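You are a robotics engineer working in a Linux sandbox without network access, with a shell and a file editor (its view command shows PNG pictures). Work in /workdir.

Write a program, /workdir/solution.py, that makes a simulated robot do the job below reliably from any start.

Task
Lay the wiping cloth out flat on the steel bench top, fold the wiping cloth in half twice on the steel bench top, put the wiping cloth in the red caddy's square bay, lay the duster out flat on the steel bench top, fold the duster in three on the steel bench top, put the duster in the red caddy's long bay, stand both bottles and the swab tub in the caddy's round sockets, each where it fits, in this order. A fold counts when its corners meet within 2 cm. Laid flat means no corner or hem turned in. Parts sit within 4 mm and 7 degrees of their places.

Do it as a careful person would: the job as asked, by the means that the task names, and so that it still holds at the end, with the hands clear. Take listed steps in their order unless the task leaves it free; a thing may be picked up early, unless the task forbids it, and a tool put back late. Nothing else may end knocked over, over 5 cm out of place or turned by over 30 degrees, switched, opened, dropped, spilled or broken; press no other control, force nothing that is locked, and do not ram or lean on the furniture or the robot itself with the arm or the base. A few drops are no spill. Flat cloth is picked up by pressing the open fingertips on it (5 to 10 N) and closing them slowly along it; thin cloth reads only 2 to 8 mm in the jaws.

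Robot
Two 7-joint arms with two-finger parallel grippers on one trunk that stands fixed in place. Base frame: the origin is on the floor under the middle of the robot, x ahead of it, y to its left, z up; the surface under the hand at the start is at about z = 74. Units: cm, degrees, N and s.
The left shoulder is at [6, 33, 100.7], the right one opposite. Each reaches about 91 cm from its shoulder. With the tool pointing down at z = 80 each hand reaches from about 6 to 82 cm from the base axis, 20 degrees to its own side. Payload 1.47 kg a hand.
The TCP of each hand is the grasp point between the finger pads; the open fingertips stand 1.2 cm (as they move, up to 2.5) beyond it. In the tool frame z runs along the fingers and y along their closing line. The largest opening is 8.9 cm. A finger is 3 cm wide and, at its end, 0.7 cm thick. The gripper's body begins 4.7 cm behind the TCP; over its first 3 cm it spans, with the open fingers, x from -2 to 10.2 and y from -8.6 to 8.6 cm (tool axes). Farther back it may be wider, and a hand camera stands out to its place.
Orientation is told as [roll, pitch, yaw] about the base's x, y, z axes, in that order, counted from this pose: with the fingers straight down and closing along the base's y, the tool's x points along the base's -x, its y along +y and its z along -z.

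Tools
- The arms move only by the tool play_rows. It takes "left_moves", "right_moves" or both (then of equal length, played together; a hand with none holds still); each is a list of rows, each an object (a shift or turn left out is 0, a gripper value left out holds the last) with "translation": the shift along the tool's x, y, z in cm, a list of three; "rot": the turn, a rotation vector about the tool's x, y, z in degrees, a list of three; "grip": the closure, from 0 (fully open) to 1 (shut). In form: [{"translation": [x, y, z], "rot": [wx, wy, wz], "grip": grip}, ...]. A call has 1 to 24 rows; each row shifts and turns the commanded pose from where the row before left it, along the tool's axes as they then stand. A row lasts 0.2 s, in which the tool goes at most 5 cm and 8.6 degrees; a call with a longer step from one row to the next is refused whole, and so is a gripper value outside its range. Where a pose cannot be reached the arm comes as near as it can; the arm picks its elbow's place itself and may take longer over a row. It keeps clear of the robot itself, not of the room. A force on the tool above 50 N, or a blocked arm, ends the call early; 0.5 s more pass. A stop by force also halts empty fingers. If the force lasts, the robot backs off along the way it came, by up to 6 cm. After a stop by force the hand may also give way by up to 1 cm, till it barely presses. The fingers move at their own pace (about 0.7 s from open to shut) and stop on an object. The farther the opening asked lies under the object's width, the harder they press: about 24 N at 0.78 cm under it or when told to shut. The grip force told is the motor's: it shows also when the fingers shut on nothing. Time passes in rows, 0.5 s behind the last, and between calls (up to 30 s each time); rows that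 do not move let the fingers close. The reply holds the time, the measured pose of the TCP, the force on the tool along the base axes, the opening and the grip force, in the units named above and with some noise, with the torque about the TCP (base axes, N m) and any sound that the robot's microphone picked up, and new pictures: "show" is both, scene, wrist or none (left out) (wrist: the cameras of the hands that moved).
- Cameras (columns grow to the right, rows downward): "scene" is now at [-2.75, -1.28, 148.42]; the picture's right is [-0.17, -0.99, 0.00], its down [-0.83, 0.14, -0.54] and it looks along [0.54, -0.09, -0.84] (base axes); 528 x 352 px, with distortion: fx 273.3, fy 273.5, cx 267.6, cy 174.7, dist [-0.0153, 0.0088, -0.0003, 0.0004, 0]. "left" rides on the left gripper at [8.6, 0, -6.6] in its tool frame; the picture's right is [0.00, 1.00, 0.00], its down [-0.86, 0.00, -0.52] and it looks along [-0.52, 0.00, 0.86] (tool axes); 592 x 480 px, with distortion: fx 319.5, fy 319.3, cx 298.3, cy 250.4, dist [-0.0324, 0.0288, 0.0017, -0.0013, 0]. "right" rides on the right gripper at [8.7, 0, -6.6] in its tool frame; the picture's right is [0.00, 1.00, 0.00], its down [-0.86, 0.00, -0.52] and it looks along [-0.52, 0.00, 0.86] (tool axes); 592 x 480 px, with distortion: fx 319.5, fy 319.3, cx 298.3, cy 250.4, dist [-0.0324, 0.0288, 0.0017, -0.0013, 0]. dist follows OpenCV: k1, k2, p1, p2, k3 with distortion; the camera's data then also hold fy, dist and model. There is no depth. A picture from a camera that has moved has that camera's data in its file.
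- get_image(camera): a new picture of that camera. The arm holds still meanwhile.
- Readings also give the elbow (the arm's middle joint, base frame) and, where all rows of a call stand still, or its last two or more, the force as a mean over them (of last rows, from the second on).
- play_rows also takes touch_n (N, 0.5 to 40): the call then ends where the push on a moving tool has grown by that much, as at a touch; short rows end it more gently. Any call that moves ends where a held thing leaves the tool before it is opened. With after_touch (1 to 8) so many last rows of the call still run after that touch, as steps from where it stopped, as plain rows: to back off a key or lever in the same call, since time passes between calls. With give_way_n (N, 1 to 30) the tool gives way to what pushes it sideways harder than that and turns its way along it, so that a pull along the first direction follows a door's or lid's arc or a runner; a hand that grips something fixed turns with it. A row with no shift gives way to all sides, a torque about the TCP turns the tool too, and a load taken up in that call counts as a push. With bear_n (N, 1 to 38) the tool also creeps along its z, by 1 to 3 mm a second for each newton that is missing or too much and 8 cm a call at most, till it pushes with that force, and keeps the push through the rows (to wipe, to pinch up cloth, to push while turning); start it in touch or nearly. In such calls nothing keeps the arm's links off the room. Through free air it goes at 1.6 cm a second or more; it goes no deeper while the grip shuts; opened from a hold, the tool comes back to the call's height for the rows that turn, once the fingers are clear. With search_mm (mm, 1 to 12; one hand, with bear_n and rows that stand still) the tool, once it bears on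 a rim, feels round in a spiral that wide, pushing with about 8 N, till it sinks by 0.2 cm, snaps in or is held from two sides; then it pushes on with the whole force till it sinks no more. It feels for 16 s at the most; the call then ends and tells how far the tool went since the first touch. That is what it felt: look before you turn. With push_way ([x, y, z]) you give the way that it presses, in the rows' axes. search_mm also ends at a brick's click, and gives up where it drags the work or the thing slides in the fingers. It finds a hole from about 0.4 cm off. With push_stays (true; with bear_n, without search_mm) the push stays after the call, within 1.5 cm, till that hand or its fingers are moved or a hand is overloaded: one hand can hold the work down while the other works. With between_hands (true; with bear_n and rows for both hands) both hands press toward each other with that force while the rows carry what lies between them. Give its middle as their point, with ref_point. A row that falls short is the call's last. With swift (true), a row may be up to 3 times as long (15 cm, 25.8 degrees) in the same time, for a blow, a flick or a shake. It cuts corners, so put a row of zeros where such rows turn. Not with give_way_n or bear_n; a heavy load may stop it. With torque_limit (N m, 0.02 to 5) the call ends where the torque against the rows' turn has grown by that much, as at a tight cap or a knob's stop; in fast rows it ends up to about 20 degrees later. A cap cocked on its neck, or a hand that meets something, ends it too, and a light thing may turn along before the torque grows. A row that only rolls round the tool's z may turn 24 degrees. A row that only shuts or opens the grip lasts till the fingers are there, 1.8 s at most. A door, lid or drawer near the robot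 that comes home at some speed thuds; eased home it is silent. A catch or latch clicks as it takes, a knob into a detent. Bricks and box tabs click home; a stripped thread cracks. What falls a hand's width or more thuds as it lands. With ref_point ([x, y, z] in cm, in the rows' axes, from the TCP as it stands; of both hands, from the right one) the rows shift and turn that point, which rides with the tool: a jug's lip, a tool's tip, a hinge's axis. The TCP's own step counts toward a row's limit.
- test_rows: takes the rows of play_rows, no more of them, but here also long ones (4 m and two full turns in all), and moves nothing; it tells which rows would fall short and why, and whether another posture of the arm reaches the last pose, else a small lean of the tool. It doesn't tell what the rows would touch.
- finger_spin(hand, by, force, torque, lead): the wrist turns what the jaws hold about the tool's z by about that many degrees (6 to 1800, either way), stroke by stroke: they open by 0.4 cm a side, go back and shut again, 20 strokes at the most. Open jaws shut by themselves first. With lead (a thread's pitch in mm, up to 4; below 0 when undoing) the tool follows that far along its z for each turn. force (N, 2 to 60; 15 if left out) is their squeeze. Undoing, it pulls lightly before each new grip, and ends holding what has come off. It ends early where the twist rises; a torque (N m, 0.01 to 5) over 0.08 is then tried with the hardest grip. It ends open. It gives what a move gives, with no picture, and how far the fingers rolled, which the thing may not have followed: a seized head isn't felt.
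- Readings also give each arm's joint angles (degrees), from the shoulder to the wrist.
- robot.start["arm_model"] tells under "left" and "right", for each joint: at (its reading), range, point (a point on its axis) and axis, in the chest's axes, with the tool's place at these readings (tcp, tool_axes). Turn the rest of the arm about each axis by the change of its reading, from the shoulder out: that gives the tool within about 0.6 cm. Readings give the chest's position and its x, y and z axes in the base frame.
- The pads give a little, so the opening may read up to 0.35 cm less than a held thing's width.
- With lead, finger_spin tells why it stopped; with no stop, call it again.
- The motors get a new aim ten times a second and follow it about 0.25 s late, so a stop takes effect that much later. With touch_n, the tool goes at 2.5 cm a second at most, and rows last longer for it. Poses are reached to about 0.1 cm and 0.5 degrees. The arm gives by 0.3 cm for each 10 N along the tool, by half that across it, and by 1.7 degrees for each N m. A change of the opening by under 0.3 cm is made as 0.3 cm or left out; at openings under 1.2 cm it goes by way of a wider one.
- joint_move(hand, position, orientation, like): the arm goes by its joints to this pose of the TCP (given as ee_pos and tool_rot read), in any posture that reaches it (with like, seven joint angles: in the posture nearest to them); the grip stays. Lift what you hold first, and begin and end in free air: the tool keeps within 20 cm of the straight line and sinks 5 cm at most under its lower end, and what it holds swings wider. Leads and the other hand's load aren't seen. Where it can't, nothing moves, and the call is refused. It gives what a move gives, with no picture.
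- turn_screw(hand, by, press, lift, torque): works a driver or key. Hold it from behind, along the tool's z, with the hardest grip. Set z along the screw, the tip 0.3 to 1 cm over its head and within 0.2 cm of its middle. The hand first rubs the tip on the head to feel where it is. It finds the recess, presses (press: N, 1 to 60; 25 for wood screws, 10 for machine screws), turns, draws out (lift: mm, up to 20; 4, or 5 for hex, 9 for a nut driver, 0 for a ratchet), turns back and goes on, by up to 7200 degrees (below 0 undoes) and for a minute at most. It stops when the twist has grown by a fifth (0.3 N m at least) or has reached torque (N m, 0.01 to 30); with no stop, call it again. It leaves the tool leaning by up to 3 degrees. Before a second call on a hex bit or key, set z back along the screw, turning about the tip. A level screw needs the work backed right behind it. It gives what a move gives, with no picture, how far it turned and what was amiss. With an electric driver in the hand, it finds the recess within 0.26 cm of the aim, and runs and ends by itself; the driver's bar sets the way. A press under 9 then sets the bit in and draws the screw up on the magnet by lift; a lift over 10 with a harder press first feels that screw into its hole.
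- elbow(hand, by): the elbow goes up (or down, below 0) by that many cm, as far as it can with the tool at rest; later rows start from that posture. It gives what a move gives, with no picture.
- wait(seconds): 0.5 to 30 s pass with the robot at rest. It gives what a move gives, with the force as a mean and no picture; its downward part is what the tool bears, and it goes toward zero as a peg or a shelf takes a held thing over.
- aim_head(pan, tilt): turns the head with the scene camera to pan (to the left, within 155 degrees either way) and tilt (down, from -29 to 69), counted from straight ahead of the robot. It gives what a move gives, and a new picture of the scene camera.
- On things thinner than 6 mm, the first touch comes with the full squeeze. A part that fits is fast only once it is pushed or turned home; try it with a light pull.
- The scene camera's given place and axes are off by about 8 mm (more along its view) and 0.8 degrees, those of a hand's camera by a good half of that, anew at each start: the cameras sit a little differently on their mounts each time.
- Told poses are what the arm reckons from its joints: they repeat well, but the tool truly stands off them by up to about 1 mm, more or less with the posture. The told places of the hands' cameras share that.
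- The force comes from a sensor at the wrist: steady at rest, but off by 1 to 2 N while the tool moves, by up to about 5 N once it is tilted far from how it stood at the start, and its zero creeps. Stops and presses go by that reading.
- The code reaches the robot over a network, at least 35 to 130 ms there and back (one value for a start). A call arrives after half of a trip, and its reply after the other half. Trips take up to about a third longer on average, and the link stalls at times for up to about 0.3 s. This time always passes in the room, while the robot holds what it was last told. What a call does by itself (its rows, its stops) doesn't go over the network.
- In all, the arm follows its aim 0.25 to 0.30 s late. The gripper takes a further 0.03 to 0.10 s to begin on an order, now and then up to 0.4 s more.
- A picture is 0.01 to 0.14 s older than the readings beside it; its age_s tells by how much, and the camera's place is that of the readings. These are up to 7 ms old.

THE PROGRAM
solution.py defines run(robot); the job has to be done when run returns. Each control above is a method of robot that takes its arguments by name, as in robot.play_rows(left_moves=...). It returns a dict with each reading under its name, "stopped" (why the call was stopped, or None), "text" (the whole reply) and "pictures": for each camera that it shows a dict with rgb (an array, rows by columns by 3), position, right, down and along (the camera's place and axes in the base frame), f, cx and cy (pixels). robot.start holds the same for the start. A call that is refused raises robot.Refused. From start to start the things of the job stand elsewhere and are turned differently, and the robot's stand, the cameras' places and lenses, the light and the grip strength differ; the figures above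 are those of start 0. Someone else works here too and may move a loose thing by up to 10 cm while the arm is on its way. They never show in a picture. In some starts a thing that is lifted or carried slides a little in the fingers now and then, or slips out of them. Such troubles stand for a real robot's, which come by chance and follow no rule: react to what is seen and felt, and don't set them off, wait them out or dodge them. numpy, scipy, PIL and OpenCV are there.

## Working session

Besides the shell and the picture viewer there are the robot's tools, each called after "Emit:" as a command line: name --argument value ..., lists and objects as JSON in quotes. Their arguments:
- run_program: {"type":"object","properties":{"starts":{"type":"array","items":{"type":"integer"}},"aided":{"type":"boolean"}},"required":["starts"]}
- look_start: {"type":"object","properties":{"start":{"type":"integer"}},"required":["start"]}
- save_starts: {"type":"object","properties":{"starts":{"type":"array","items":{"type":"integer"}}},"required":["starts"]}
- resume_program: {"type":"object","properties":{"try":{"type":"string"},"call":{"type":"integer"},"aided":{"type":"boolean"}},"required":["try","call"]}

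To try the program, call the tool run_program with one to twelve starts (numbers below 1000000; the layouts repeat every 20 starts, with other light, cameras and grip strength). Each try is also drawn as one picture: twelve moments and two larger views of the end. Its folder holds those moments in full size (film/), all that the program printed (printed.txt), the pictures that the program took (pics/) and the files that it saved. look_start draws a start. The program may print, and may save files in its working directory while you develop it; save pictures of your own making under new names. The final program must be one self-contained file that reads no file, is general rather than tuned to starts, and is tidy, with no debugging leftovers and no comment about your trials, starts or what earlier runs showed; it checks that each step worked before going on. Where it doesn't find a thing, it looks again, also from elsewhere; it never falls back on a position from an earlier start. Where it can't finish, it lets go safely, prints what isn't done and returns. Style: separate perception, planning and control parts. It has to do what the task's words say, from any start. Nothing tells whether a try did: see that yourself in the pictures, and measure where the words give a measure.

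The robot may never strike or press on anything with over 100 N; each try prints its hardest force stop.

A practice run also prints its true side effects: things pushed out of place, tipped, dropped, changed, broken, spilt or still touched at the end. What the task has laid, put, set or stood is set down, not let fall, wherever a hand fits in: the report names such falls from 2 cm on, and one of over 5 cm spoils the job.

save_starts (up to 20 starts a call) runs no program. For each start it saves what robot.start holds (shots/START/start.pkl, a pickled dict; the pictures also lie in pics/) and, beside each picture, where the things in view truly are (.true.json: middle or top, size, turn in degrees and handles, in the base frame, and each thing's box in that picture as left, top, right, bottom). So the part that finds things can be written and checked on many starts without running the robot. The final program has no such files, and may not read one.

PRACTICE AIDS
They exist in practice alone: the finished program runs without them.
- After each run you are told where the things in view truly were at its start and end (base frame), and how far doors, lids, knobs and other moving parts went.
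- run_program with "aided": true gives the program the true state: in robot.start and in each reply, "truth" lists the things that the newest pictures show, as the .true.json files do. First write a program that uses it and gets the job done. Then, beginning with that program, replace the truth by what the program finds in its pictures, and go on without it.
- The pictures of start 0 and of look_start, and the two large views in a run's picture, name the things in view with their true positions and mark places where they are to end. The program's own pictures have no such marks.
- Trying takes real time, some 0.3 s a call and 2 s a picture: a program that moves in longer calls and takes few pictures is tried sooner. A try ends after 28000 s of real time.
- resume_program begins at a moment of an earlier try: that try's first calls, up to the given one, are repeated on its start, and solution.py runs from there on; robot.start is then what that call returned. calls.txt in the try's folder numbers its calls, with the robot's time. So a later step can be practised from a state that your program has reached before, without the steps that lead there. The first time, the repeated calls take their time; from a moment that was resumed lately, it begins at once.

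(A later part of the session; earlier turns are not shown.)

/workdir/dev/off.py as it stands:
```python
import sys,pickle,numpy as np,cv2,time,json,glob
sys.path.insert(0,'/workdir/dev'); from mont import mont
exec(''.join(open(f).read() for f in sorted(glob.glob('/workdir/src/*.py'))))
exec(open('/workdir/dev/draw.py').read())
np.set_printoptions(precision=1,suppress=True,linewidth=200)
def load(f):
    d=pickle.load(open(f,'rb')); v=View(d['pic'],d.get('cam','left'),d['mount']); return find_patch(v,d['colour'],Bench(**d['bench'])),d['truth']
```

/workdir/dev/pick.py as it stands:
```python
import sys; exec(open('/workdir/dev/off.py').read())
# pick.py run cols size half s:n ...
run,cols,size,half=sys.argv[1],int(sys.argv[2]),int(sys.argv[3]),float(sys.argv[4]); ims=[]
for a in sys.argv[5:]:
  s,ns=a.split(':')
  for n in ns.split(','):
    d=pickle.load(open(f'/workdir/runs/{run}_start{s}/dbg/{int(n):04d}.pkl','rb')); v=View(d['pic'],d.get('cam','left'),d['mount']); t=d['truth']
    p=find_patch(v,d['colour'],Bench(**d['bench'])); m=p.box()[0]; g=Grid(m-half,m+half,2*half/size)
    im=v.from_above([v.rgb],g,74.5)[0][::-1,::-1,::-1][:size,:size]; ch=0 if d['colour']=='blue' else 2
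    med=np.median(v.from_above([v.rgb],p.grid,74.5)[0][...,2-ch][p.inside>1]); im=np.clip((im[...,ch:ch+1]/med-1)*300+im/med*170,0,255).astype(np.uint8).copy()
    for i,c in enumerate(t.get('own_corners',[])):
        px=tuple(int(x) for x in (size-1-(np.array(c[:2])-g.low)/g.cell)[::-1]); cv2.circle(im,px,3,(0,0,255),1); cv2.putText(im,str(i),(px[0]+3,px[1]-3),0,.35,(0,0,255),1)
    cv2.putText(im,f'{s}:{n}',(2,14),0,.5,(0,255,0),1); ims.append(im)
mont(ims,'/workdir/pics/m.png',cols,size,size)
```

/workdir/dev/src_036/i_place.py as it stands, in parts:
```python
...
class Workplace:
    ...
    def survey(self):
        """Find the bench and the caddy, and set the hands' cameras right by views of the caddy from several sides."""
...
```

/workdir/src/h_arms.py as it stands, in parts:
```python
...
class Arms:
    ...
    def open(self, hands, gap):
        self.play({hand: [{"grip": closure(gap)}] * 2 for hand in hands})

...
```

View /workdir/pics/m.png

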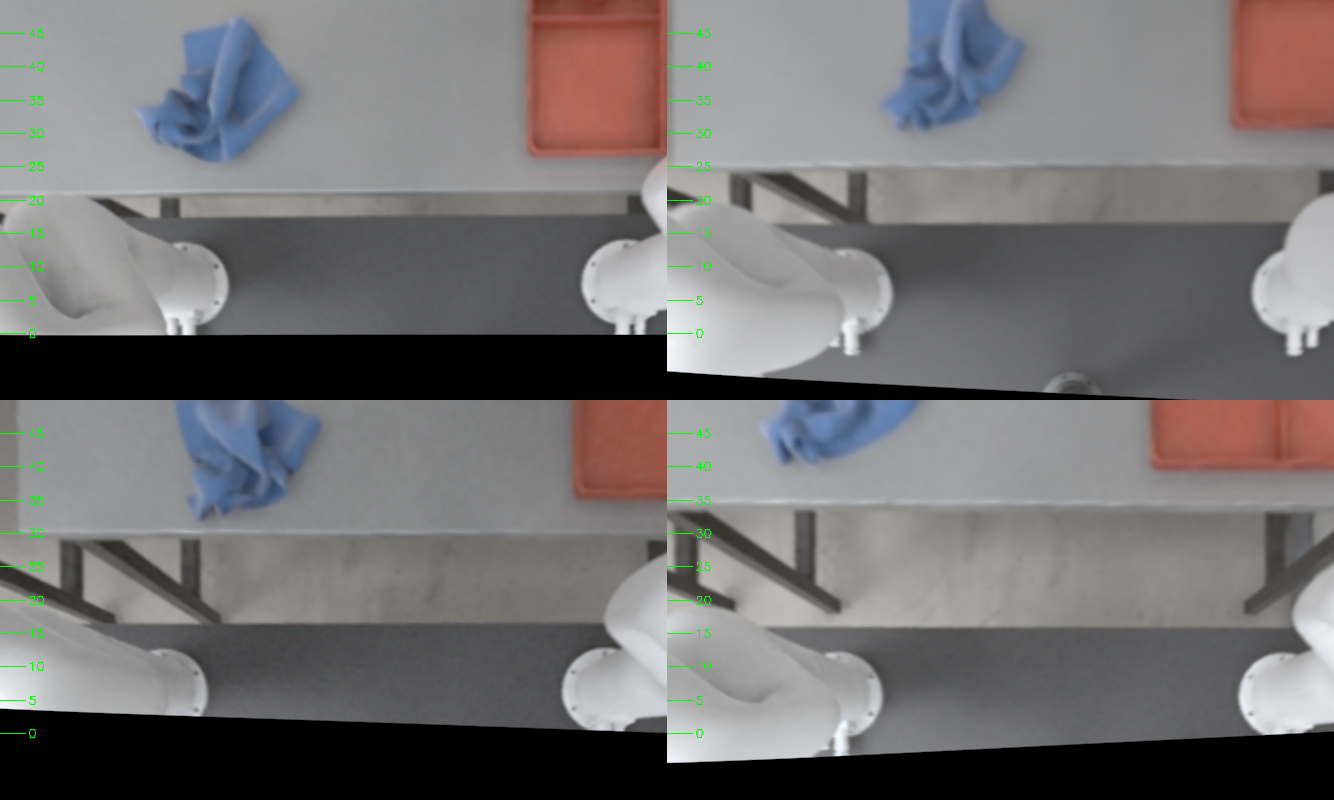

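```bash
cd /workdir && python3 dev/pick.py 037 6 260 21 64:238,260,280 65:239,260,313 65:335,361,383 67:435,457,496 73:235,255,289 73:311,371,393 68:243,264,288 74:234,257,278
```

```text
(no output)
```

View /workdir/pics/m.png

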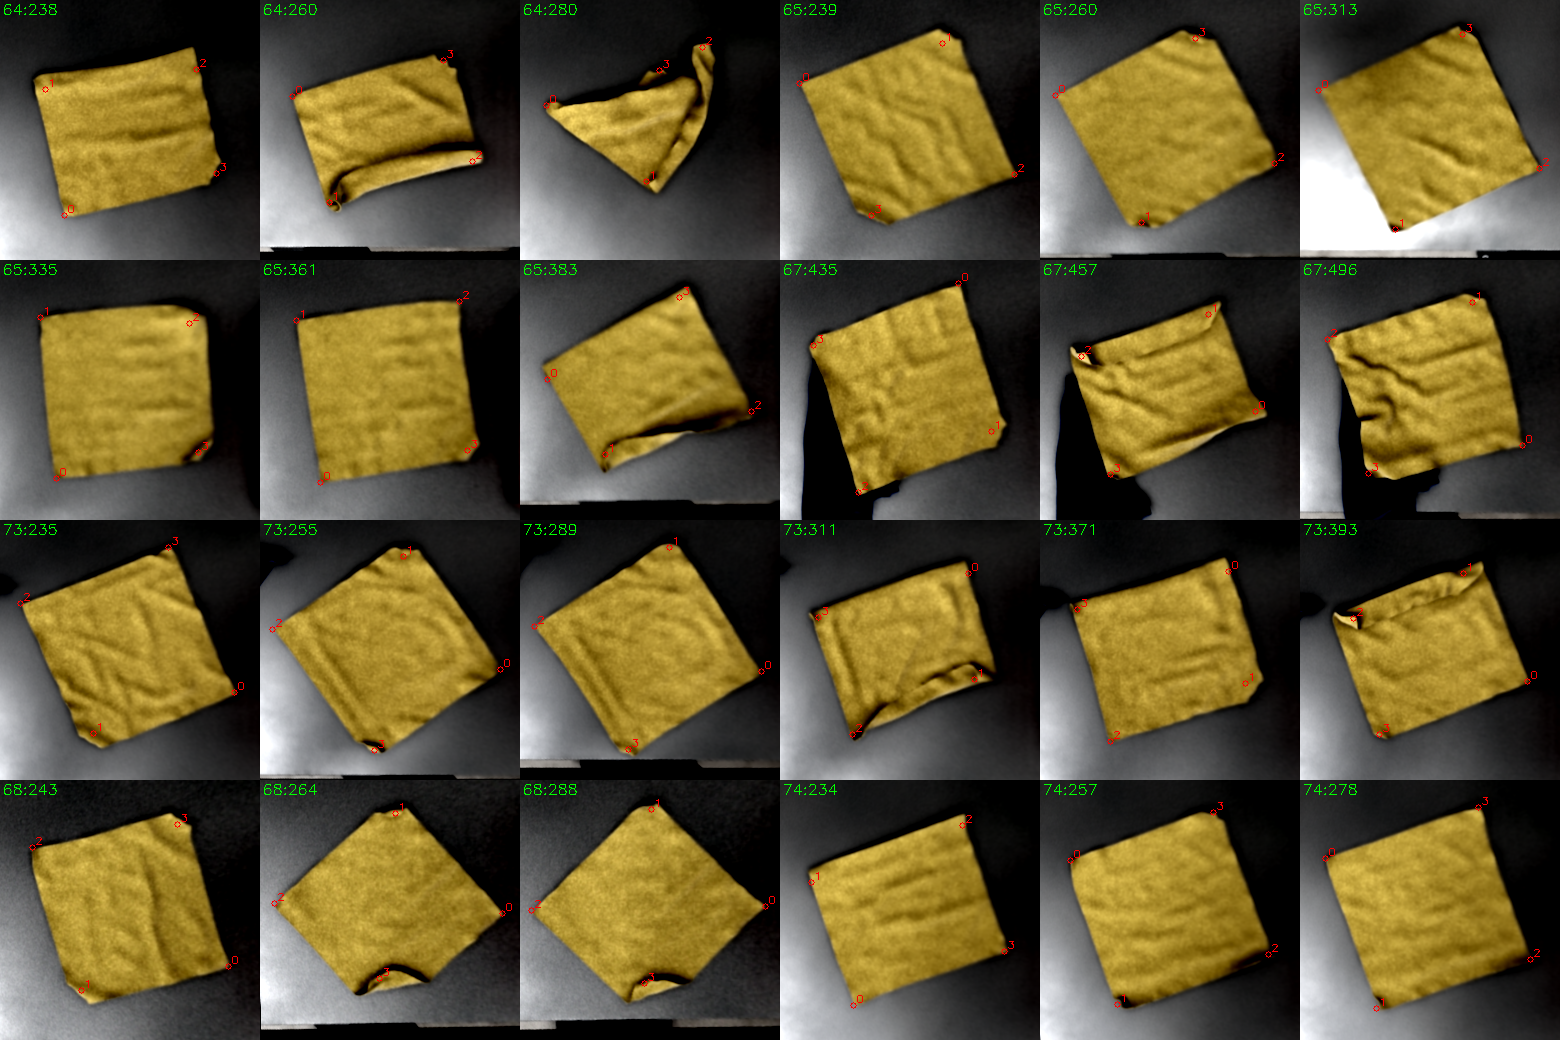

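```bash
cd /workdir && awk -F'[][]' '$2>=243 && $2<=290' runs/037_start68/log.txt | cut -c1-230; sed -n 245,266p runs/037_start68/calls.txt | cut -c1-150; python3 - <<'E'
import pickle,numpy as np
np.set_printoptions(precision=1,suppress=True)
for s,ns in ((68,(243,264)),(73,(235,255)),(65,(239,260,313,335)),(74,(234,257))):
    d=pickle.load(open(f'/workdir/runs/037_start{s}/dbg/survey.sv','rb')); print(s,d['bench'],d['caddy']['middle'])
    for n in ns: print(n,str(np.array(pickle.load(open(f'/workdir/runs/037_start{s}/dbg/{n:04d}.pkl','rb'))['truth']['own_corners'])).replace('\n',''))
E
```

```text
[243] t=478 r=734 SEE yellow area 0.95 open 0.96 top 75.0 sides [26.3 25.7 26.8 26.3] dents [0.5 1.8 0.2 1.5] wav 0.2 skew 0.8 short [0.3 3.  1.2 2.8]
[246] t=486 r=739 > spread 1.4 flip
[249] t=492 r=752 pinched (8.0,) [0.28, 0.2]
[252] t=499 r=770 taut 22.3 0.28 0.17
[264] t=524 r=810 SEE yellow area 0.91 open 0.93 top 75.9 sides [27.1 27.1 26.5 24.4] dents [2.9 1.1 1.9 0.5] wav 1.3 skew 2.3 short [1.3 3.1 0.3 6.1]
[264] t=524 r=810 > smooth 6.2 1.1
[275] t=545 r=831 SEE yellow area 0.92 open 0.94 top 75.9 sides [27.  26.8 26.5 24.7] dents [2.3 0.5 1.9 0.6] wav 1.2 skew 2.4 short [0.7 3.  0.5 5.5]
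[275] t=545 r=831 > smooth 1.1 3.5
[288] t=571 r=853 SEE yellow area 0.93 open 0.94 top 76.1 sides [26.9 26.7 26.7 24.6] dents [2.1 0.7 1.1 0.2] wav 1.2 skew 2.5 short [0.8 2.2 0.3 5.5]
[288] t=571 r=853 > smooth 0.8 5.4
245 485.9 s play_rows
246 486.0 s get_image
247 487.4 s play_rows
248 490.1 s play_rows
249 492.1 s play_rows
250 496.7 s play_rows
251 498.4 s play_rows
252 499.2 s play_rows
253 503.2 s play_rows
254 506.4 s play_rows
255 510.5 s play_rows
256 511.7 s play_rows
257 513.3 s play_rows
258 514.7 s play_rows
259 515.6 s play_rows
260 518.0 s play_rows
261 521.0 s joint_move
262 523.0 s joint_move
263 524.0 s play_rows
264 524.1 s get_image
265 528.0 s joint_move
266 530.6 s play_rows
68 {'near': np.float64(21.063006829219887), 'far': np.float64(91.06300682921989), 'right': np.float64(-64.67308160180863), 'left': np.float64(63.32691839819137)} [ 40.5 -34.5]
243 [[35.5 -7.2 74.1] [31.6 16.6 74.7] [54.7 24.5 75. ] [58.4  1.1 74.1]]
264 [[37.8 -9.5 74.7] [54.   7.7 74.4] [39.4 27.3 74.1] [27.3 10.3 74.2]]
73 {'near': np.float64(20.422426606874744), 'far': np.float64(90.42242660687474), 'right': np.float64(-56.76244521234439), 'left': np.float64(71.23755478765561)} [ 40.5 -24.4]
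235 [[38.4 -1.2 74.7] [31.7 21.7 74.2] [52.7 33.4 74.6] [61.8  9.6 75. ]]
255 [[37.4  0.6 74.1] [55.7 16.2 74.9] [43.9 37.3 74.1] [24.3 20.9 74.5]]
65 {'near': np.float64(20.944462858902483), 'far': np.float64(90.94446285890248), 'right': np.float64(-55.20926078409472), 'left': np.float64(72.79073921590529)} [ 40.5 -24.5]
239 [[52.3 33.6 74.6] [58.9 10.5 74.1] [37.6 -1.1 75. ] [31.1 22.1 74.6]]
260 [[45.9 35.3 74.1] [25.4 21.4 75.6] [34.9 -0.2 74.1] [55.1 12.7 74.3]]
313 [[46.1 34.8 74.1] [23.6 22.4 75.6] [33.4 -0.9 74.1] [55.1 11.6 76.1]]
335 [[29.5 24.3 74.6] [55.5 26.9 74.1] [54.6  2.8 74.1] [33.8  1.3 74.1]]
74 {'near': np.float64(19.641409412366066), 'far': np.float64(89.64140941236607), 'right': np.float64(-62.859604841778484), 'left': np.float64(65.14039515822151)} [ 40.6 -34.5]
234 [[31.1 16.7 74.4] [50.9 23.5 74.4] [60.2 -0.9 74.1] [39.8 -7.7 74.6]]
257 [[54.8 23.9 75.2] [31.6 16.3 76. ] [39.6 -8.1 75.4] [62.6  0.9 74.7]]
```

```bash
cd /workdir && python3 dev/brief.py 036 | sed -E 's/^(== [0-9]+) .*IN BAY \[[^]]*\]\} y/\1 y/' | grep -v "pairs\|FLAT blue" | sed -E 's/b[0-9]+:[^ ]*( d[0-9.]*\))?//g; s/\{[^}]*\}/{}/g; s/  +/ /g' | cut -c1-900 | awk 'length>60'; python3 dev/brief.py 036 | grep "pairs" | grep -o "y[0-9]*:.*" | sed -E 's/\{[^}]*\}/{}/g; s/<[^>]*>//g; s/  +/ /g' | cut -c1-600
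```

```text
== 52 transfer deg felt1.13 y39:.20 push y49:.21 SPR <.24,.24> iron 
 FLAT yellow 0.98, [0.4, 0.4, 0.5, 0.9], [0.7, 0.1, 0.9, 1.4] t=678 <.99,.99> y335:.96(s26 d0.4) <.95,.95> y351:.35 
 JUDGE 0.93 len 25.6 26.0 across [9.1 9.5] along [0.2 0.6] {} <.37> 
 JUDGE hang len 26.4 25.7 across [0.7 1.3] along [9.5 8.1] y375:.39 
 JUDGE 3.03 len 25.4 25.9 across [9.9 9.2] along [0.5 1. ] {} <.31> 
 JUDGE hang len 25.0 25.6 across [2. 0.3] along [8.4 8.5] y398:.29 
 JUDGE 4.25 len 10.3 17.7 across [8.8 2.5] along [-0.1 7.6] {} transfer deg felt1.23 {} transfer pri felt1.12 {} transfer swa felt2.93 {} END t=925 r=1890
== 53 y26:.20 push y36:.20 SPR <.24,.68> iron iron FLIP <.16,.24> iron 
== 54 y26:.21 push y36:.26 SPR <.25,.21> iron iron FLIP <.25,.21> iron 
 FLAT yellow 0.98, [0.3, 0.4, 1.2, 0.2], [0.1, 0.1, 1.1, 0.1] t=510 <.29,.25> y262:.35 
 JUDGE 0.73 len 25.5 26.3 across [8.3 7.5] along [-0.1 0.8] {} <.61> 
 JUDGE hang len 23.6 23.4 across [6.1 1. ] along [-5. -6.] y286:.32 
 JUDGE 2.90 len 22.1 21.2 across [8.3 4.8] along [-0.2 -1.2] {} <.51> 
 JUDGE hang len 23.2 23.2 across [4.1 1.7] along [-6.6 -6. ] y309:.33 
 JUDGE 2.30 len 15.7 24.4 across [8.6 3.6] along [-8.1 0.8] {} transfer deg felt1.14 {} transfer pri felt1.09 {} transfer swa {} {} {} {} transfer swa felt3.28 {} END t=744 r=2009
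 FLAT yellow 0.99, [0.3, 0.8, 0.5, 0.7], [0.3, 1.6, 0.1, 0.9] t=615 <.23,.23> y300:.36 
 JUDGE 0.95 len 25.2 26.3 across [8.2 9.7] along [0.2 1.3] {} <.29> 
 JUDGE hang len 26.1 25.6 across [2.2 2.4] along [7.9 7.6] y326:.40 
 JUDGE 3.47 len 24.8 20.1 across [8.6 9. ] along [5. 0.4] {} <.4> 
 JUDGE hang len 25.1 20.6 across [4.7 5.3] along [8.2 5.1] y347:.39 
 JUDGE 3.01 len 25.6 12.7 across [3.8 7.2] along [6.3 -6.6] {} transfer deg felt1.28 {} transfer pri felt3.16 {} transfer swa felt1.40 {} END t=838 r=1879
== 57 transfer deg felt1.15 y38:.23 push y48:.27 SPR <.25,.25> iron 
 FLAT yellow 0.98, [0.9, 0.5, 0.5, 0.6], [0.8, 1.3, 0.1, 0.4] t=459 <.32,1.04> y262:.90(s23 d0.6) <.32,1.04> y277:.40 
 JUDGE 2.67 len 26.2 24.6 across [10.8 11.5] along [-0.1 -1.7] {} y279:.40 SPR <.22,.22> y298:.96(s26 d0.6) iron y311:.97(s26 d0.5) y314:.96(s26 d0.9) iron y323:.98(s26 d0.2) y326:.97(s26 d0.3) 
 FLAT yellow 0.99, [0.5, 0.8, 0.5, 0.1], [1. , 1.2, 0.1, 0.1] t=628 <.22,.97> y342:.92(s24 d0.7) <.25,.94> y358:.35 
 JUDGE 0.95 len 26.3 25.8 across [9.7 7.8] along [0.7 0.2] {} <.86> 
 JUDGE hang len 23.8 26.4 across [7.5 4.5] along [4.8 5. ] y385:.35 
 JUDGE 0.95 len 26.0 26.1 across [9.9 4.6] along [0.8 0.8] {} <.29> 
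 JUDGE hang len 23.9 26.1 across [0.8 6.4] along [10.3 1.7] y405:.38 
 JUDGE 1.77 len 22.4 26.0 across [4.8 0.3] along [0.8 4.4] {} transfer deg felt1.32 {} transfer pri felt3.39 {} transfer swa felt1.27 {} END t=873 r=2021
== 58 transfer pri felt1.25 y41:.30 push y51:.41 SPR <.2,.23> SPR <.2,.0> SPR <.23,.2> iron iron iron iron FLIP <.2,.26> iron iron 
 FLAT yellow 0.99, [0.2, 0.4, 0.1, 1.4], [0.8, 0.8, 0.1, 1.8] t=865 <.23,.23> y413:.33 
 JUDGE 1.17 len 25.1 25.7 across [8.8 8.3] along [1.3 1.9] {} <.82> 
 JUDGE hang len 26.6 22.6 across [2.5 4.1] along [7.1 7.1] y437:.35 
 JUDGE 2.44 len 25.8 24.9 across [4.8 8.7] along [2.1 1.2] {} <.26> 
 JUDGE hang len 26.3 21.5 across [7. 0.1] along [2.2 8.2] y459:.42 
 JUDGE 7.55 len 25.6 19.6 across [3.8 7.3] along [2.9 -3.3] {} transfer deg felt1.20 {} transfer pri felt2.94 {} transfer swa felt1.17 {} END t=1088 r=2236
== 59 transfer swa felt1.22 y38:.24 push y48:.35 SPR <.2,.0> SPR <.33,.23> iron iron FLIP <.26,.13> {} put_down {} {} {} push shake_loose <.23> put_down SPR <.23,.79> SPR <.26,.2> iron iron FLIP <.17,.2> iron 
 FLAT yellow 0.97, [0.1, 0.3, 0.2, 0.8], [0.1, 1.1, 0.1, 1.4] t=1078 <.23,.23> y538:.34 
 JUDGE 2.13 len 25.7 25.9 across [6.6 10.6] along [0.6 0.9] {} <.26> 
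 JUDGE hang len 26.3 23.7 across [2.5 4.2] along [5.2 7.8] y564:.39 
 JUDGE 3.89 len 25.7 21.5 across [0.5 4.4] along [2.2 -2.1] {} {} END t=1166 r=2452
== 60 y26:.23 push y36:.37 push y46:.38 SPR {} <.24,.0> {} SPR <.59,.24> SPR <.24,.2> iron iron FLIP <.15,.24> iron {} iron 
 FLAT yellow 0.98, [0.1, 0.7, 0.3, 1.1], [0.4, 1.7, 0.1, 1.6] t=752 <.24,.24> y380:.32 
 JUDGE 1.07 len 25.3 26.1 across [6.3 9.1] along [0.9 1.7] {} <.27> 
 JUDGE hang len 25.4 25.8 across [5.8 7.6] along [6.6 2.1] y403:.34 
 JUDGE 1.15 len 24.4 20.6 across [6.7 7.7] along [4.9 1.2] {} <.36> 
 JUDGE hang len 25.0 23.5 across [0.3 5.8] along [-5.4 -4. ] y426:.30 
 JUDGE 4.15 len 15.5 15.7 across [3. 9.5] along [2.6 3. ] {} transfer deg felt1.20 {} transfer pri {} {} {} {} transfer swa felt3.29 {} END t=970 r=2290
 FLAT yellow 0.98, [0.4, 0.3, 1. , 0.6], [0.2, 0.6, 0.6, 0.8] t=497 <1.01,.23> y259:.92(s25 d0.8) <1.01,.23> y275:.38 
 JUDGE 2.40 len 25.5 25.7 across [10.1 9.7] along [0.1 0.3] {} y277:.38 SPR <.23,.2> y296:.96(s26 d2.0) iron y309:.96(s26 d1.9) iron y317:.97(s26 d1.6) iron y331:.96(s26 d1.5) FLIP <.27,.16> y351:.88(s24 d1.3) iron y364:.88(s24 d0.2) iron y377:.88(s24 d0.3) FLIP <.16,.23> y398:.70 SPR <.23,.2> y418:.94(s26 d2.9) iron {} y431:.95(s26 d2.6) iron y444:.95(s26 d2.6) FLIP <.2,.23> y465:.79(s21 d2.6) iron {} y476:.91(s25 d2.6) iron y489:.94(s26 d2.0) FLIP <.2,.23> y510:.70 SPR <.31,.2> y530:.85(s23 d2.0) iron y543:.86(s23 d1.4) iron y556:.86(s23 d1.2) FLIP <.2,.23> y577:.85(s22 d2.2) iron {} y590:.85(s21 d0.9) iron {} y603:.96(s26 d2.0) iron {} END t=1289 r=2451
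 FLAT yellow 0.97, [0.3, 0.8, 0.4, 0.1], [0.1, 0.8, 0.8, 0.8] t=643 <.24,.24> y317:.35 
 JUDGE 1.02 len 25.2 26.5 across [8.6 8.5] along [-1.2 0.1] {} <.64> 
 JUDGE hang len 24.1 22.6 across [3.9 6. ] along [7.6 4. ] y342:.35 
 JUDGE 1.49 len 26.1 21.7 across [5.1 8.8] along [3.3 -1.1] {} <.48> 
 JUDGE hang len 25.8 20.7 across [6.8 5.4] along [-0.1 3.9] y365:.37 
 JUDGE 6.41 len 9.9 22.2 across [6.3 0.2] along [-3.2 9.5] {} transfer deg felt1.16 {} transfer pri felt1.69 {} transfer swa felt2.17 {} END t=872 r=1975
== 63 {} transfer deg felt1.24 y45:.20 push y55:.24 SPR <.24,.2> iron iron 
y153:.21 push y163:.34 SPR y179:.36 SPR y200:.49 SPR y218:.87(s24 d1.4) iron y231:.85(s23 d0.5) iron y244:.87(s24 d0.6) iron y257:.87(s23 d0.3) FLIP y277:.75 iron {} y290:.82(s22 d0.3) iron {} y303:.89(s24 d0.3) iron {} y316:.97(s26 d0.4) y319:.96(s26 d0.6) 
y185:.20 push y195:.27 push y205:.28 SPR y222:.56 SPR y241:.94(s26 d2.0) iron y254:.95(s26 d1.7) iron y267:.95(s26 d1.9) FLIP y288:.96(s26 d1.6) iron y301:.97(s26 d0.8) iron y309:.95(s26 d0.8) FLIP y329:.80 SPR y347:.85 SPR y362:.47 shake_loose put_down y379:.44 SPR y399:.71 SPR y421:.74 SPR y441:.74 iron {} y454:.75 FLIP y475:.77 SPR y492:.44 shake_loose put_down y510:.37 SPR {} END t=1094 r=2454
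y185:.26 push y195:.36 SPR y211:.61 SPR y230:.97(s26 d1.8) iron y243:.97(s26 d0.6) y246:.96(s26 d0.6) 
y146:.25 push y156:.28 push y166:.28 SPR y183:.70 SPR y203:.86(s20 d3.1) iron y216:.88(s20 d2.8) iron y229:.87(s20 d2.8) FLIP y249:.96(s26 d1.8) iron y262:.96(s26 d1.1) iron y270:.96(s26 d0.9) iron y278:.96(s26 d0.5) y281:.96(s26 d0.5) 
y145:.24 push y155:.27 push y165:.27 SPR y182:.44 SPR y203:.85(s21 d1.7) iron y216:.89(s24 d1.4) iron {} y230:.94(s25 d1.2) iron y238:.93(s25 d1.2) FLIP y259:.76(s21 d0.3) iron {} y272:.86(s23 d1.7) iron y285:.86(s23 d0.6) iron y298:.87(s23 d0.7) iron {} y309:.86(s23 d0.6) FLIP y329:.63 SPR y346:.87(s23 d1.3) iron y359:.87(s24 d0.9) iron {} y372:.88(s24 d1.0) FLIP y393:.68 SPR y410:.86(s24 d1.0) iron y423:.86(s23 d1.0) iron {} y436:.86(s23 d1.0) FLIP y457:.66 SPR y474:.89(s24 d1.1) iron {} y487:.89(s24 d0.9) iron y498:.89(s24 d0.6) iron y511:.90(s24 d0.8) iron y524:.92(s25 d0.6) iron y537:.90(
y159:.27 push y169:.32 SPR y189:.77(s19 d3.9) iron y197:.78(s20 d3.2) iron {} y210:.79 FLIP y231:.96(s26 d0.9) iron y242:.97(s26 d0.4) y245:.96(s26 d0.4) 
y259:.41 push y269:.61 SPR y288:.89(s24 d2.8) iron y299:.90(s24 d3.0) iron y307:.90(s24 d2.7) FLIP y327:.97(s26 d1.0) iron y335:.96(s26 d0.8) y338:.97(s26 d1.1) iron y350:.97(s26 d0.6) y353:.97(s26 d1.1) iron y365:.97(s26 d0.6) y368:.97(s26 d1.0) iron y381:.97(s26 d0.8) y384:.97(s26 d1.1) iron y393:.96(s26 d0.7) y396:.97(s26 d1.0) 
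y321:.34 push y331:.55 SPR y346:.41 SPR y367:.49 push y377:.42 SPR y398:.46 push y408:.41 shake_loose put_down y424:.35 SPR y444:.82(s22 d1.4) iron {} y452:.86(s24 d1.2) iron y465:.90(s24 d0.7) iron y476:.92(s25 d0.3) FLIP y495:.94(s26 d0.8) iron y508:.96(s26 d0.5) iron y519:.96(s26 d0.2) y522:.95(s26 d0.5) 
y234:.37 push y244:.42 SPR y261:.85 SPR y281:.96(s26 d1.5) iron y294:.96(s26 d1.4) iron y302:.95(s25 d1.4) FLIP y322:.95(s26 d1.6) iron y335:.96(s26 d1.4) iron y348:.96(s26 d1.0) iron y361:.97(s26 d0.6) y364:.97(s26 d0.7) 
y137:.21 push y147:.35 SPR y166:.43 push y176:.40 SPR y198:.73 SPR y217:.97(s26 d1.7) iron y230:.97(s26 d1.1) iron y238:.97(s26 d0.5) y241:.95(s26 d0.5) 
y162:.27 push y172:.32 SPR y189:.36 SPR y210:.44 push y220:.43 push y230:.44 push y240:.44 SPR y256:.65 SPR y275:.97(s26 d1.4) iron y288:.97(s26 d0.8) iron y296:.97(s26 d0.5) y299:.97(s26 d0.5) 
y168:.24 push y178:.28 push y189:.35 SPR y208:.37 SPR {} put_down {} {} {} y227:.19 push y237:.30 SPR y255:.43 SPR y275:.84(s22 d2.9) SPR y293:.94(s26 d2.9) iron y306:.93(s25 d2.8) iron y317:.93(s25 d2.8) FLIP y338:.82(s22 d0.7) iron {} y351:.97(s26 d1.4) iron y364:.97(s26 d0.5) y367:.97(s26 d1.1) FLIP y388:.87(s24 d1.3) iron y401:.87(s23 d0.7) iron y414:.87(s23 d0.7) FLIP y435:.73 SPR y456:.97(s26 d1.5) iron y469:.96(s26 d1.0) iron y480:.96(s26 d1.0) FLIP y500:.81(s22 d1.1) iron {} y513:.94(s25 d1.1) iron y524:.94(s25 d0.8) FLIP y544:.93(s25 d1.0) iron {} END t=1144 r=2451
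```

```bash
cd /workdir && for r in 036; do for d in runs/${r}_start*; do echo -n "${d: -2} "; grep -h "FLAT blue\|JUDGE.*pairs\|> spread\|> smooth\|FLAT yellow\|IN BAY" $d/log.txt | sed -E '/IN BAY/q' | sed -E 's/^\[[0-9]+\] t=[0-9]+ r=[0-9]+ //; s/> spread [0-9.]+ ?/S/; s/> smooth.*/i/; s/array|[(),]//g; s/FLAT blue [0-9.]+/\n     FLAT/; s/JUDGE/\n     J/; s/ +/ /g' | tr '\n' ' ' | sed -E 's/ +/ /g'; echo; done; done | cut -c1-420
```

```text
52 S i FLAT [0. 0.1 0.8 0.4] [0.1 0.1 0.1 0.1] J 0.90 pairs [ 1.2 1.2 29.3 29.6 30.3 28.7] z [0.3 0.1 0.7 0.5] J 1.25 pairs [1.8 1.1 0.7 1.4 1.5 2. ] z [0.1 0.1 0.7 0.7] J 0.65 pairs [1.1 0.5 1.3 0.6 1.6 0.7] z [0.5 0.6 1.1 1.3] IN BAY [-0.5 -0.8] 
53 S i i Sflip i FLAT [0.3 0.3 0.2 0.5] [0.1 1.2 1. 0.7] J 0.88 pairs [ 0.6 1.2 29.3 29.8 30.2 28.8] z [0.2 0.2 0.1 0.8] J 0.84 pairs [0.7 3.5 3.6 0.5 1.2 3.7] z [0.5 0.3 0.1 0.1] J 2.22 pairs [3.2 3.2 1.2 0.4 3.3 3.3] z [1.2 2.3 1.9 0.5] S S i i Sflip i i Sflip S S S S S i Sflip S S 
54 S i i Sflip i FLAT [0.5 0.4 0.6 1.2] [0.1 0.2 0.4 1.8] J 0.60 pairs [29.7 28.6 2.1 1.1 29.9 28.5] z [0.4 0.2 1.3 2. ] J 0.85 pairs [1.1 2.5 2.1 1.1 2.1 2.4] z [0.6 0.2 0.1 2.2] J 0.84 pairs [1.1 2.5 2.1 1.1 2.1 2.4] z [0.6 0.2 0.1 2.2] NOT IN BAY [ 6.8 36.1] 
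55 S i i FLAT [0.3 0.1 0.3 0.2] [0.1 0.1 0.1 0.1] J 0.51 pairs [ 0.7 0.7 29.5 29.4 29.9 29. ] z [0.3 0.1 0.6 0.6] J 1.15 pairs [1.1 0.7 0.8 1.1 1.1 1.4] z [0.1 0.1 0.6 0.8] J 0.90 pairs [1.4 0.6 1. 0.7 1.4 1. ] z [0.5 0.5 1. 1.2] IN BAY [-1.4 -1.2] 
56 S i FLAT [0.3 0.2 0.7 0.3] [0.1 0.1 0.1 0.1] J 0.45 pairs [ 0.9 0.9 29.5 29.7 30.3 28.9] z [0.2 0.1 0.4 0.4] J 0.83 pairs [1.9 0.9 0.6 1.2 1.3 1.6] z [0.1 0.1 0.5 0.6] J 0.83 pairs [2.3 0.6 1.4 1.2 1.9 1.3] z [0.5 0.6 1. 1.2] IN BAY [-1.1 -1. ] 
57 S i FLAT [0.2 0.2 0.9 0.4] [0.1 0.1 0.1 0.1] J 0.63 pairs [ 1.1 1. 29.6 29.5 30.4 28.8] z [0.3 0.1 0.6 0.4] J 0.98 pairs [1.3 0.9 0.6 0.8 1.2 1.3] z [0.1 0.2 0.6 0.7] J 0.91 pairs [1.3 0.9 0.6 0.8 1.2 1.3] z [0.1 0.2 0.6 0.7] NOT IN BAY [ 5.1 35.4] 
58 S S S i i i i Sflip i i FLAT [0.3 1.6 0.5 0.5] [0.4 1.9 0.6 0.9] J 0.59 pairs [ 2.4 1.3 29.1 28.3 29.8 27.7] z [0.7 0.1 0.1 1.2] J 0.82 pairs [2.1 1.6 1.6 2. 0.9 1.4] z [1.1 0.4 0.3 0.1] J 0.63 pairs [2.4 0.9 1.8 2.3 1.7 1.7] z [2. 0.8 1.1 0.5] IN BAY [-0.4 -0.8] 
59 S S i i Sflip S S i i Sflip i FLAT [0.5 0.7 0.4 0.7] [0.8 0.1 0.1 0.1] J 0.89 pairs [ 1.2 0.9 29.2 29.8 30. 29. ] z [1. 0.1 0.5 0.3] J 1.32 pairs [2.4 1.3 0.9 1. 2.2 1.7] z [0.1 0.1 0.8 0.5] J 1.10 pairs [2.4 1.3 0.9 1. 2.2 1.7] z [0.1 0.1 0.8 0.5] NOT IN BAY [ 6.2 36.7] 
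60 S S S i i Sflip i i FLAT [0.8 0.7 0.2 0.6] [0.3 1.3 0.7 1.1] J 0.70 pairs [ 2.1 1.5 29. 28.2 29.8 27.5] z [0.3 0.1 0.1 1.3] J 0.88 pairs [1.8 1.7 1.2 1.9 1.2 1.2] z [0.9 0.4 0.4 0.1] J 1.13 pairs [2.1 2.1 2.1 1.8 1.1 0.6] z [1.5 0.9 1.4 0.5] IN BAY [-1.2 -0.7] 
61 S i FLAT [0.5 0.2 0.9 0.5] [0.1 0.2 0.1 0.1] J 0.55 pairs [ 0.8 1. 29.3 29.7 30.3 28.7] z [0.3 0.1 0.5 0.4] J 0.77 pairs [1.1 1. 0.6 1. 1. 1.4] z [0.1 0.3 0.6 0.7] J 0.52 pairs [0.8 0.6 0.8 0.5 1. 0.4] z [0.5 0.8 1. 1.1] IN BAY [-1.3 -1.5] 
62 S i FLAT [0.2 0.3 0.5 0.5] [0.1 0.1 0.1 0.1] J 0.89 pairs [ 0.7 0.9 29.4 29.7 30.2 28.9] z [0.3 0.1 0.1 0.1] J 1.19 pairs [1.4 0.9 0.3 1. 0.9 1.3] z [0.1 0.1 0.1 0.4] J 0.63 pairs [1.2 0.7 1. 0.4 1.4 0.5] z [0.5 0.5 0.6 0.9] IN BAY [-1.3 -1.1] 
63 S i i FLAT [0.1 0.2 0.4 0.6] [0.2 0.1 0.6 0.1] J 0.91 pairs [ 0.9 1. 29.4 29.7 30.3 28.8] z [0.4 0.2 0.1 0.2] J 0.74 pairs [1. 0.6 0.4 0.9 0.5 1.1] z [0.1 0.1 0.1 0.5] J 0.33 pairs [0.6 0.7 1. 0.2 0.7 0.7] z [0.5 0.5 0.7 0.9] IN BAY [-0.7 -1.3] 
```

```bash
cd /workdir && for s in 53 54 58 59 60; do echo "== $s"; grep "SEE blue\|pinched\|taut\|> spread" runs/036_start$s/log.txt | head -12 | sed -E 's/t=[0-9]+ r=[0-9]+ //; s/ +/ /g' | cut -c1-170 | awk '/flip/{exit}{print}'; done; python3 dev/spreads.py 033,036,037 blue | grep -v HEM | head -50
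```

```text
== 53
[39] SEE blue area 0.37 open 0.37 top 79.1 
[42] > spread 1.4 
[46] pinched (8.0,) [0.24, 0.68]
[49] taut 21.0 0.19 0.32
[60] SEE blue area 0.94 open 0.96 top 75.8 sides [29.8 29.9 29.1 28.2] dents [2. 0.3 0.9 2.2] wav 0.9 skew 0.0 short [0.2 0.7 5.4 2.1]
[73] SEE blue area 0.96 open 0.97 top 75.4 sides [29.8 28.8 28.7 29.6] dents [0.2 0.7 0.8 0.5] wav 0.4 skew 0.3 short [0.3 0.6 2.4 0.4]
[81] SEE blue area 0.96 open 0.98 top 75.4 sides [29.5 29.5 29.6 27.9] dents [0.5 0.2 0.4 0.3] wav 0.3 skew 0.5 short [0.4 0.2 1.6 0.3]
== 54
[39] SEE blue area 0.35 open 0.36 top 79.2 
[42] > spread 1.4 
[45] pinched (8.0,) [0.25, 0.21]
[48] taut 20.4 0.25 0.21
[59] SEE blue area 0.94 open 0.93 top 76.1 sides [29.8 30.4 29.5 26.9] dents [1.3 0.1 1.3 2.2] wav 1.0 skew 1.4 short [0.1 1.3 5.9 1.6]
[72] SEE blue area 0.95 open 0.95 top 75.9 sides [30.4 29.3 27.4 29.5] dents [0. 1.3 1.2 0.4] wav 0.8 skew 1.3 short [0.2 1.3 5. 0.5]
[82] SEE blue area 0.95 open 0.95 top 75.8 sides [29.6 30.1 29.8 26.9] dents [0.4 0. 0.7 1. ] wav 0.6 skew 1.7 short [0.3 1. 4.2 0.6]
== 58
[54] SEE blue area 0.34 open 0.35 top 79.3 
[57] > spread 1.4 
[62] pinched (8.0,) [0.2, 0.23]
[64] taut 25.3 0.2 0.23
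[73] SEE blue area 0.39 open 0.41 top 77.2 
[76] > spread 1.4 
[79] pinched (8.0,) [0.2, 0.0]
[86] SEE blue area 0.41 open 0.43 top 76.6 
[89] > spread 1.8 
[92] pinched (10.0,) [0.23, 0.2]
[95] taut 25.3 0.23 0.2
[105] SEE blue area 0.98 open 0.99 top 75.2 sides [29.2 29.8 29.9 29.4] dents [0. 1.1 1.1 1.5] wav 0.3 skew 0.5 short [0.1 2.2 0.9 1.6]
== 59
[51] SEE blue area 0.34 open 0.35 top 79.7 sides [14.3 18.3 24. 16.3] dents [0.1 1. 1.9 1.5] wav 1.4 skew 2.4 
[54] > spread 1.4 
[57] pinched (8.0,) [0.2, 0.0]
[65] SEE blue area 0.42 open 0.42 top 78.2 
[68] > spread 1.8 
[71] pinched (10.0,) [0.33, 0.23]
[74] taut 22.1 0.33 0.23
[84] SEE blue area 0.96 open 0.96 top 75.5 sides [29. 30. 29.8 28.6] dents [0.2 2.4 1.1 0.4] wav 0.5 skew 0.0 short [0.6 5.1 0.9 0.6]
[94] SEE blue area 0.98 open 0.97 top 75.1 sides [29.6 29.8 29.9 28.7] dents [0.3 0.1 2.3 0.2] wav 0.3 skew 0.2 short [0.1 4.8 0.7 0.4]
[104] SEE blue area 0.98 open 0.98 top 75.1 sides [29.4 29.6 30. 29. ] dents [0.3 0.1 2.4 0.3] wav 0.4 skew 0.8 short [0.3 4.8 0.3 0.4]
== 60
[49] SEE blue area 0.33 open 0.34 top 79.9 
[52] > spread 1.4 
[55] pinched (8.0,) [0.24, 0.0]
[63] SEE blue area 0.35 open 0.36 top 79.5 
[66] > spread 1.8 
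[71] pinched (10.0,) [0.59, 0.24]
[73] taut 25.6 0.59 0.24
[81] SEE blue area 0.40 open 0.41 top 78.5 
[84] > spread 1.4 
[87] pinched (8.0,) [0.24, 0.2]
[90] taut 23.2 0.24 0.2
[100] SEE blue area 0.97 open 0.97 top 75.4 sides [29.7 29. 29.4 29.5] dents [1.8 0.7 0.2 1.4] wav 0.3 skew 1.7 short [0.7 0.2 1.4 2.6]
40:58 SPR  s29 c3:  -    >1.1/0.1 c2:  -    >1.9/0.1 | c1:  -    >0.4/0.1 c0:  -    >0.2/0.1
41:60 SPR  s28 c2:  -    >2.5/0.3 c3:  -    >2.3/0.1 | c0:  -    >0.3/0.2 c1:  -    >0.2/0.2
42:61 SPR  s28 c3:  -    >1.1/0.1 c2:  -    >6.4/0.1 | c1:  -    >0.6/0.1 c0:  -    >0.5/0.1
43:77 SPR  s29 c2:  -    >1.6/0.1 c3:  -    >1.5/0.1 | c1:  -    >0.2/0.1 c0:  -    >0.1/0.2
44:59 SPR  s29 c2:  -    >2.1/0.1 c3:  -    >0.8/0.1 | c1:  -    >0.4/0.1 c0:  -    >0.4/0.1
45:94 SPR  s29 c2:  -    >1.5/1.5 c3:  -    >0.7/0.1 | c1:  -    >0.3/0.3 c0:  -    >0.1/0.7
46:73 SPR  s28 c3:  -    >1.4/0.1 c2:  -    >3.1/0.1 | c1:  -    >0.5/0.1 c0:  -    >0.2/0.2
46:196 SPR  s29 c1:  -    >0.6/0.9 c2:  -    >0.7/0.5 | c3:  -    >3.5/0.1 c0:  -    >0.5/0.9
46:235 FLIP s29 c3:3.4/0.1>3.3/1.5 c0:0.8/0.9>0.5/0.1 | c2:0.6/0.5>1.0/0.1 c1:0.7/0.9>1.7/0.7
47:59 SPR  s29 c2:  -    >1.3/0.1 c3:  -    >1.8/0.1 | c1:  -    >0.2/0.1 c0:  -    >0.4/0.4
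47:243 SPR  s28 c0:  -    >2.2/0.1 c1:  -    >1.9/0.1 | c3:  -    >2.9/1.9 c2:  -    >0.3/0.4
48:61 SPR  s28 c3:  -    >0.9/0.1 c2:  -    >2.7/0.1 | c1:  -    >0.8/0.1 c0:  -    >0.6/0.1
49:73 SPR  s29 c3:  -    >1.0/0.1 c2:  -    >1.5/0.3 | c0:  -    >0.2/0.2 c1:  -    >0.4/0.1
50:71 SPR  s29 c2:  -    >2.3/0.1 c3:  -    >0.9/0.1 | c1:  -    >0.5/0.1 c0:  -    >0.4/0.3
50:236 FLIP s29 c2:  -    >1.9/1.7 c3:  -    >1.1/1.1 | c1:  -    >0.0/0.5 c0:  -    >0.6/0.1
51:72 SPR  s29 c2:  -    >2.1/0.1 c3:  -    >1.0/0.1 | c1:  -    >0.3/0.2 c0:  -    >0.3/0.1
52:72 SPR  s29 c2:  -    >0.9/0.1 c3:  -    >1.4/0.1 | c0:  -    >0.2/0.1 c1:  -    >0.1/0.1
53:60 SPR  s28 c3:  -    >2.1/0.1 c2:  -    >5.4/0.1 | c1:  -    >0.7/0.1 c0:  -    >0.2/0.1
53:100 FLIP s29 c1:0.2/0.1>0.9/1.7 c0:0.4/0.1>0.2/0.1 | c2:1.6/0.1>0.8/1.4 c3:0.3/0.1>0.6/0.7
54:59 SPR  s27 c3:  -    >1.6/0.1 c2:  -    >5.9/0.1 | c0:  -    >0.1/0.4 c1:  -    >1.3/0.1
54:101 FLIP s29 c0:0.3/0.4>0.7/0.1 c3:0.6/0.1>1.9/1.8 | c1:1.0/0.1>0.4/0.2 c2:4.2/0.1>0.6/0.4
55:58 SPR  s29 c3:  -    >1.1/0.1 c2:  -    >1.4/0.1 | c0:  -    >0.1/0.1 c1:  -    >0.4/0.1
56:65 SPR  s29 c2:  -    >1.1/0.1 c3:  -    >0.9/0.1 | c0:  -    >0.4/0.1 c1:  -    >0.2/0.1
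57:70 SPR  s29 c2:  -    >1.4/0.1 c3:  -    >1.2/0.1 | c0:  -    >0.2/0.1 c1:  -    >0.3/0.1
58:105 SPR  s29 c2:  -    >0.9/0.1 c3:  -    >1.6/0.3 | c1:  -    >2.2/0.1 c0:  -    >0.1/0.5
58:164 FLIP s29 c0:0.4/0.1>0.8/0.2 c1:2.1/0.1>2.1/1.7 | c3:0.4/0.1>1.0/0.9 c2:0.6/0.1>0.5/0.6
59:84 SPR  s29 c3:  -    >0.6/0.1 c2:  -    >0.9/0.1 | c1:  -    >5.1/0.1 c0:  -    >0.6/0.1
59:188 SPR  s29 c0:  -    >0.3/0.1 c1:  -    >2.8/2.5 | c2:  -    >1.3/1.9 c3:  -    >1.9/0.9
59:231 FLIP s29 c2:0.5/1.0>0.4/0.1 c3:1.5/0.1>1.5/0.2 | c1:1.1/1.9>0.8/0.1 c0:0.2/0.1>1.9/1.5
60:100 SPR  s29 c2:  -    >1.4/0.1 c3:  -    >2.6/0.1 | c0:  -    >0.7/0.1 c1:  -    >0.2/0.1
60:143 FLIP s24 c0:0.5/0.1>3.8/1.5 c1:0.3/0.1>2.4/0.3 | c3:1.5/0.1>1.5/1.1 c2:0.8/0.1>0.5/0.7
61:58 SPR  s29 c3:  -    >1.1/0.1 c2:  -    >1.2/0.1 | c0:  -    >0.4/0.1 c1:  -    >0.2/0.2
62:82 SPR  s29 c2:  -    >1.8/0.1 c3:  -    >1.7/0.1 | c1:  -    >0.4/0.1 c0:  -    >0.2/0.1
63:77 SPR  s29 c2:  -    >1.1/1.1 c3:  -    >1.3/0.1 | c1:  -    >0.2/0.1 c0:  -    >0.0/0.2
66:72 SPR  s29 c2:  -    >2.6/0.8 c3:  -    >0.3/0.1 | c1:  -    >0.4/0.1 c0:  -    >0.2/0.3
66:135 SPR  s29 c1:  -    >0.9/0.1 c2:  -    >1.5/1.3 | c3:  -    >1.6/1.1 c0:  -    >1.0/0.1
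66:157 SPR  s29 c2:1.5/1.3>1.4/1.6 c1:0.9/0.1>1.3/0.1 | c3:1.6/1.1>1.6/1.1 c0:1.0/0.1>0.9/0.1
66:193 SPR  s29 c1:1.1/0.1>1.0/0.1 c2:1.2/1.6>1.2/1.6 | c3:2.0/1.0>2.9/1.4 c0:0.5/0.1>0.6/0.1
69:85 SPR  s29 c2:  -    >1.4/0.1 c3:  -    >2.3/0.1 | c0:  -    >0.4/0.2 c1:  -    >0.5/0.1
69:122 SPR  s29 c2:1.1/0.1>0.9/0.1 c3:2.3/0.1>0.9/0.1 | c0:1.2/1.4>1.6/1.1 c1:0.9/0.7>1.9/1.0
69:161 SPR  s29 c2:0.7/0.1>0.6/0.1 c3:0.8/0.1>0.9/0.1 | c1:1.0/0.8>1.5/1.0 c0:0.9/1.3>1.4/1.4
72:73 SPR  s29 c3:  -    >0.9/0.1 c2:  -    >1.0/0.1 | c0:  -    >0.3/0.2 c1:  -    >0.1/0.1
72:111 SPR  s29 c2:1.1/0.1>0.9/0.1 c3:0.8/0.1>1.2/0.1 | c1:0.1/0.1>0.2/0.1 c0:0.5/1.0>0.2/0.6
72:151 SPR  s29 c2:0.8/0.1>0.6/0.1 c3:1.1/0.1>1.1/0.1 | c0:0.3/0.7>1.0/1.0 c1:0.7/0.1>1.6/0.2
72:215 FLIP s29 c1:1.0/0.1>2.4/1.2 c0:1.2/0.5>0.3/0.5 | c2:0.6/0.1>0.4/0.5 c3:0.1/0.1>0.3/0.9
75:71 SPR  s29 c3:  -    >0.3/0.1 c2:  -    >1.6/0.1 | c0:  -    >0.3/0.1 c1:  -    >0.5/0.1
75:124 SPR  s24 c1:  -    >5.8/0.3 c0:  -    >5.2/1.8 | c2:  -    >1.0/0.9 c3:  -    >0.7/1.1
```

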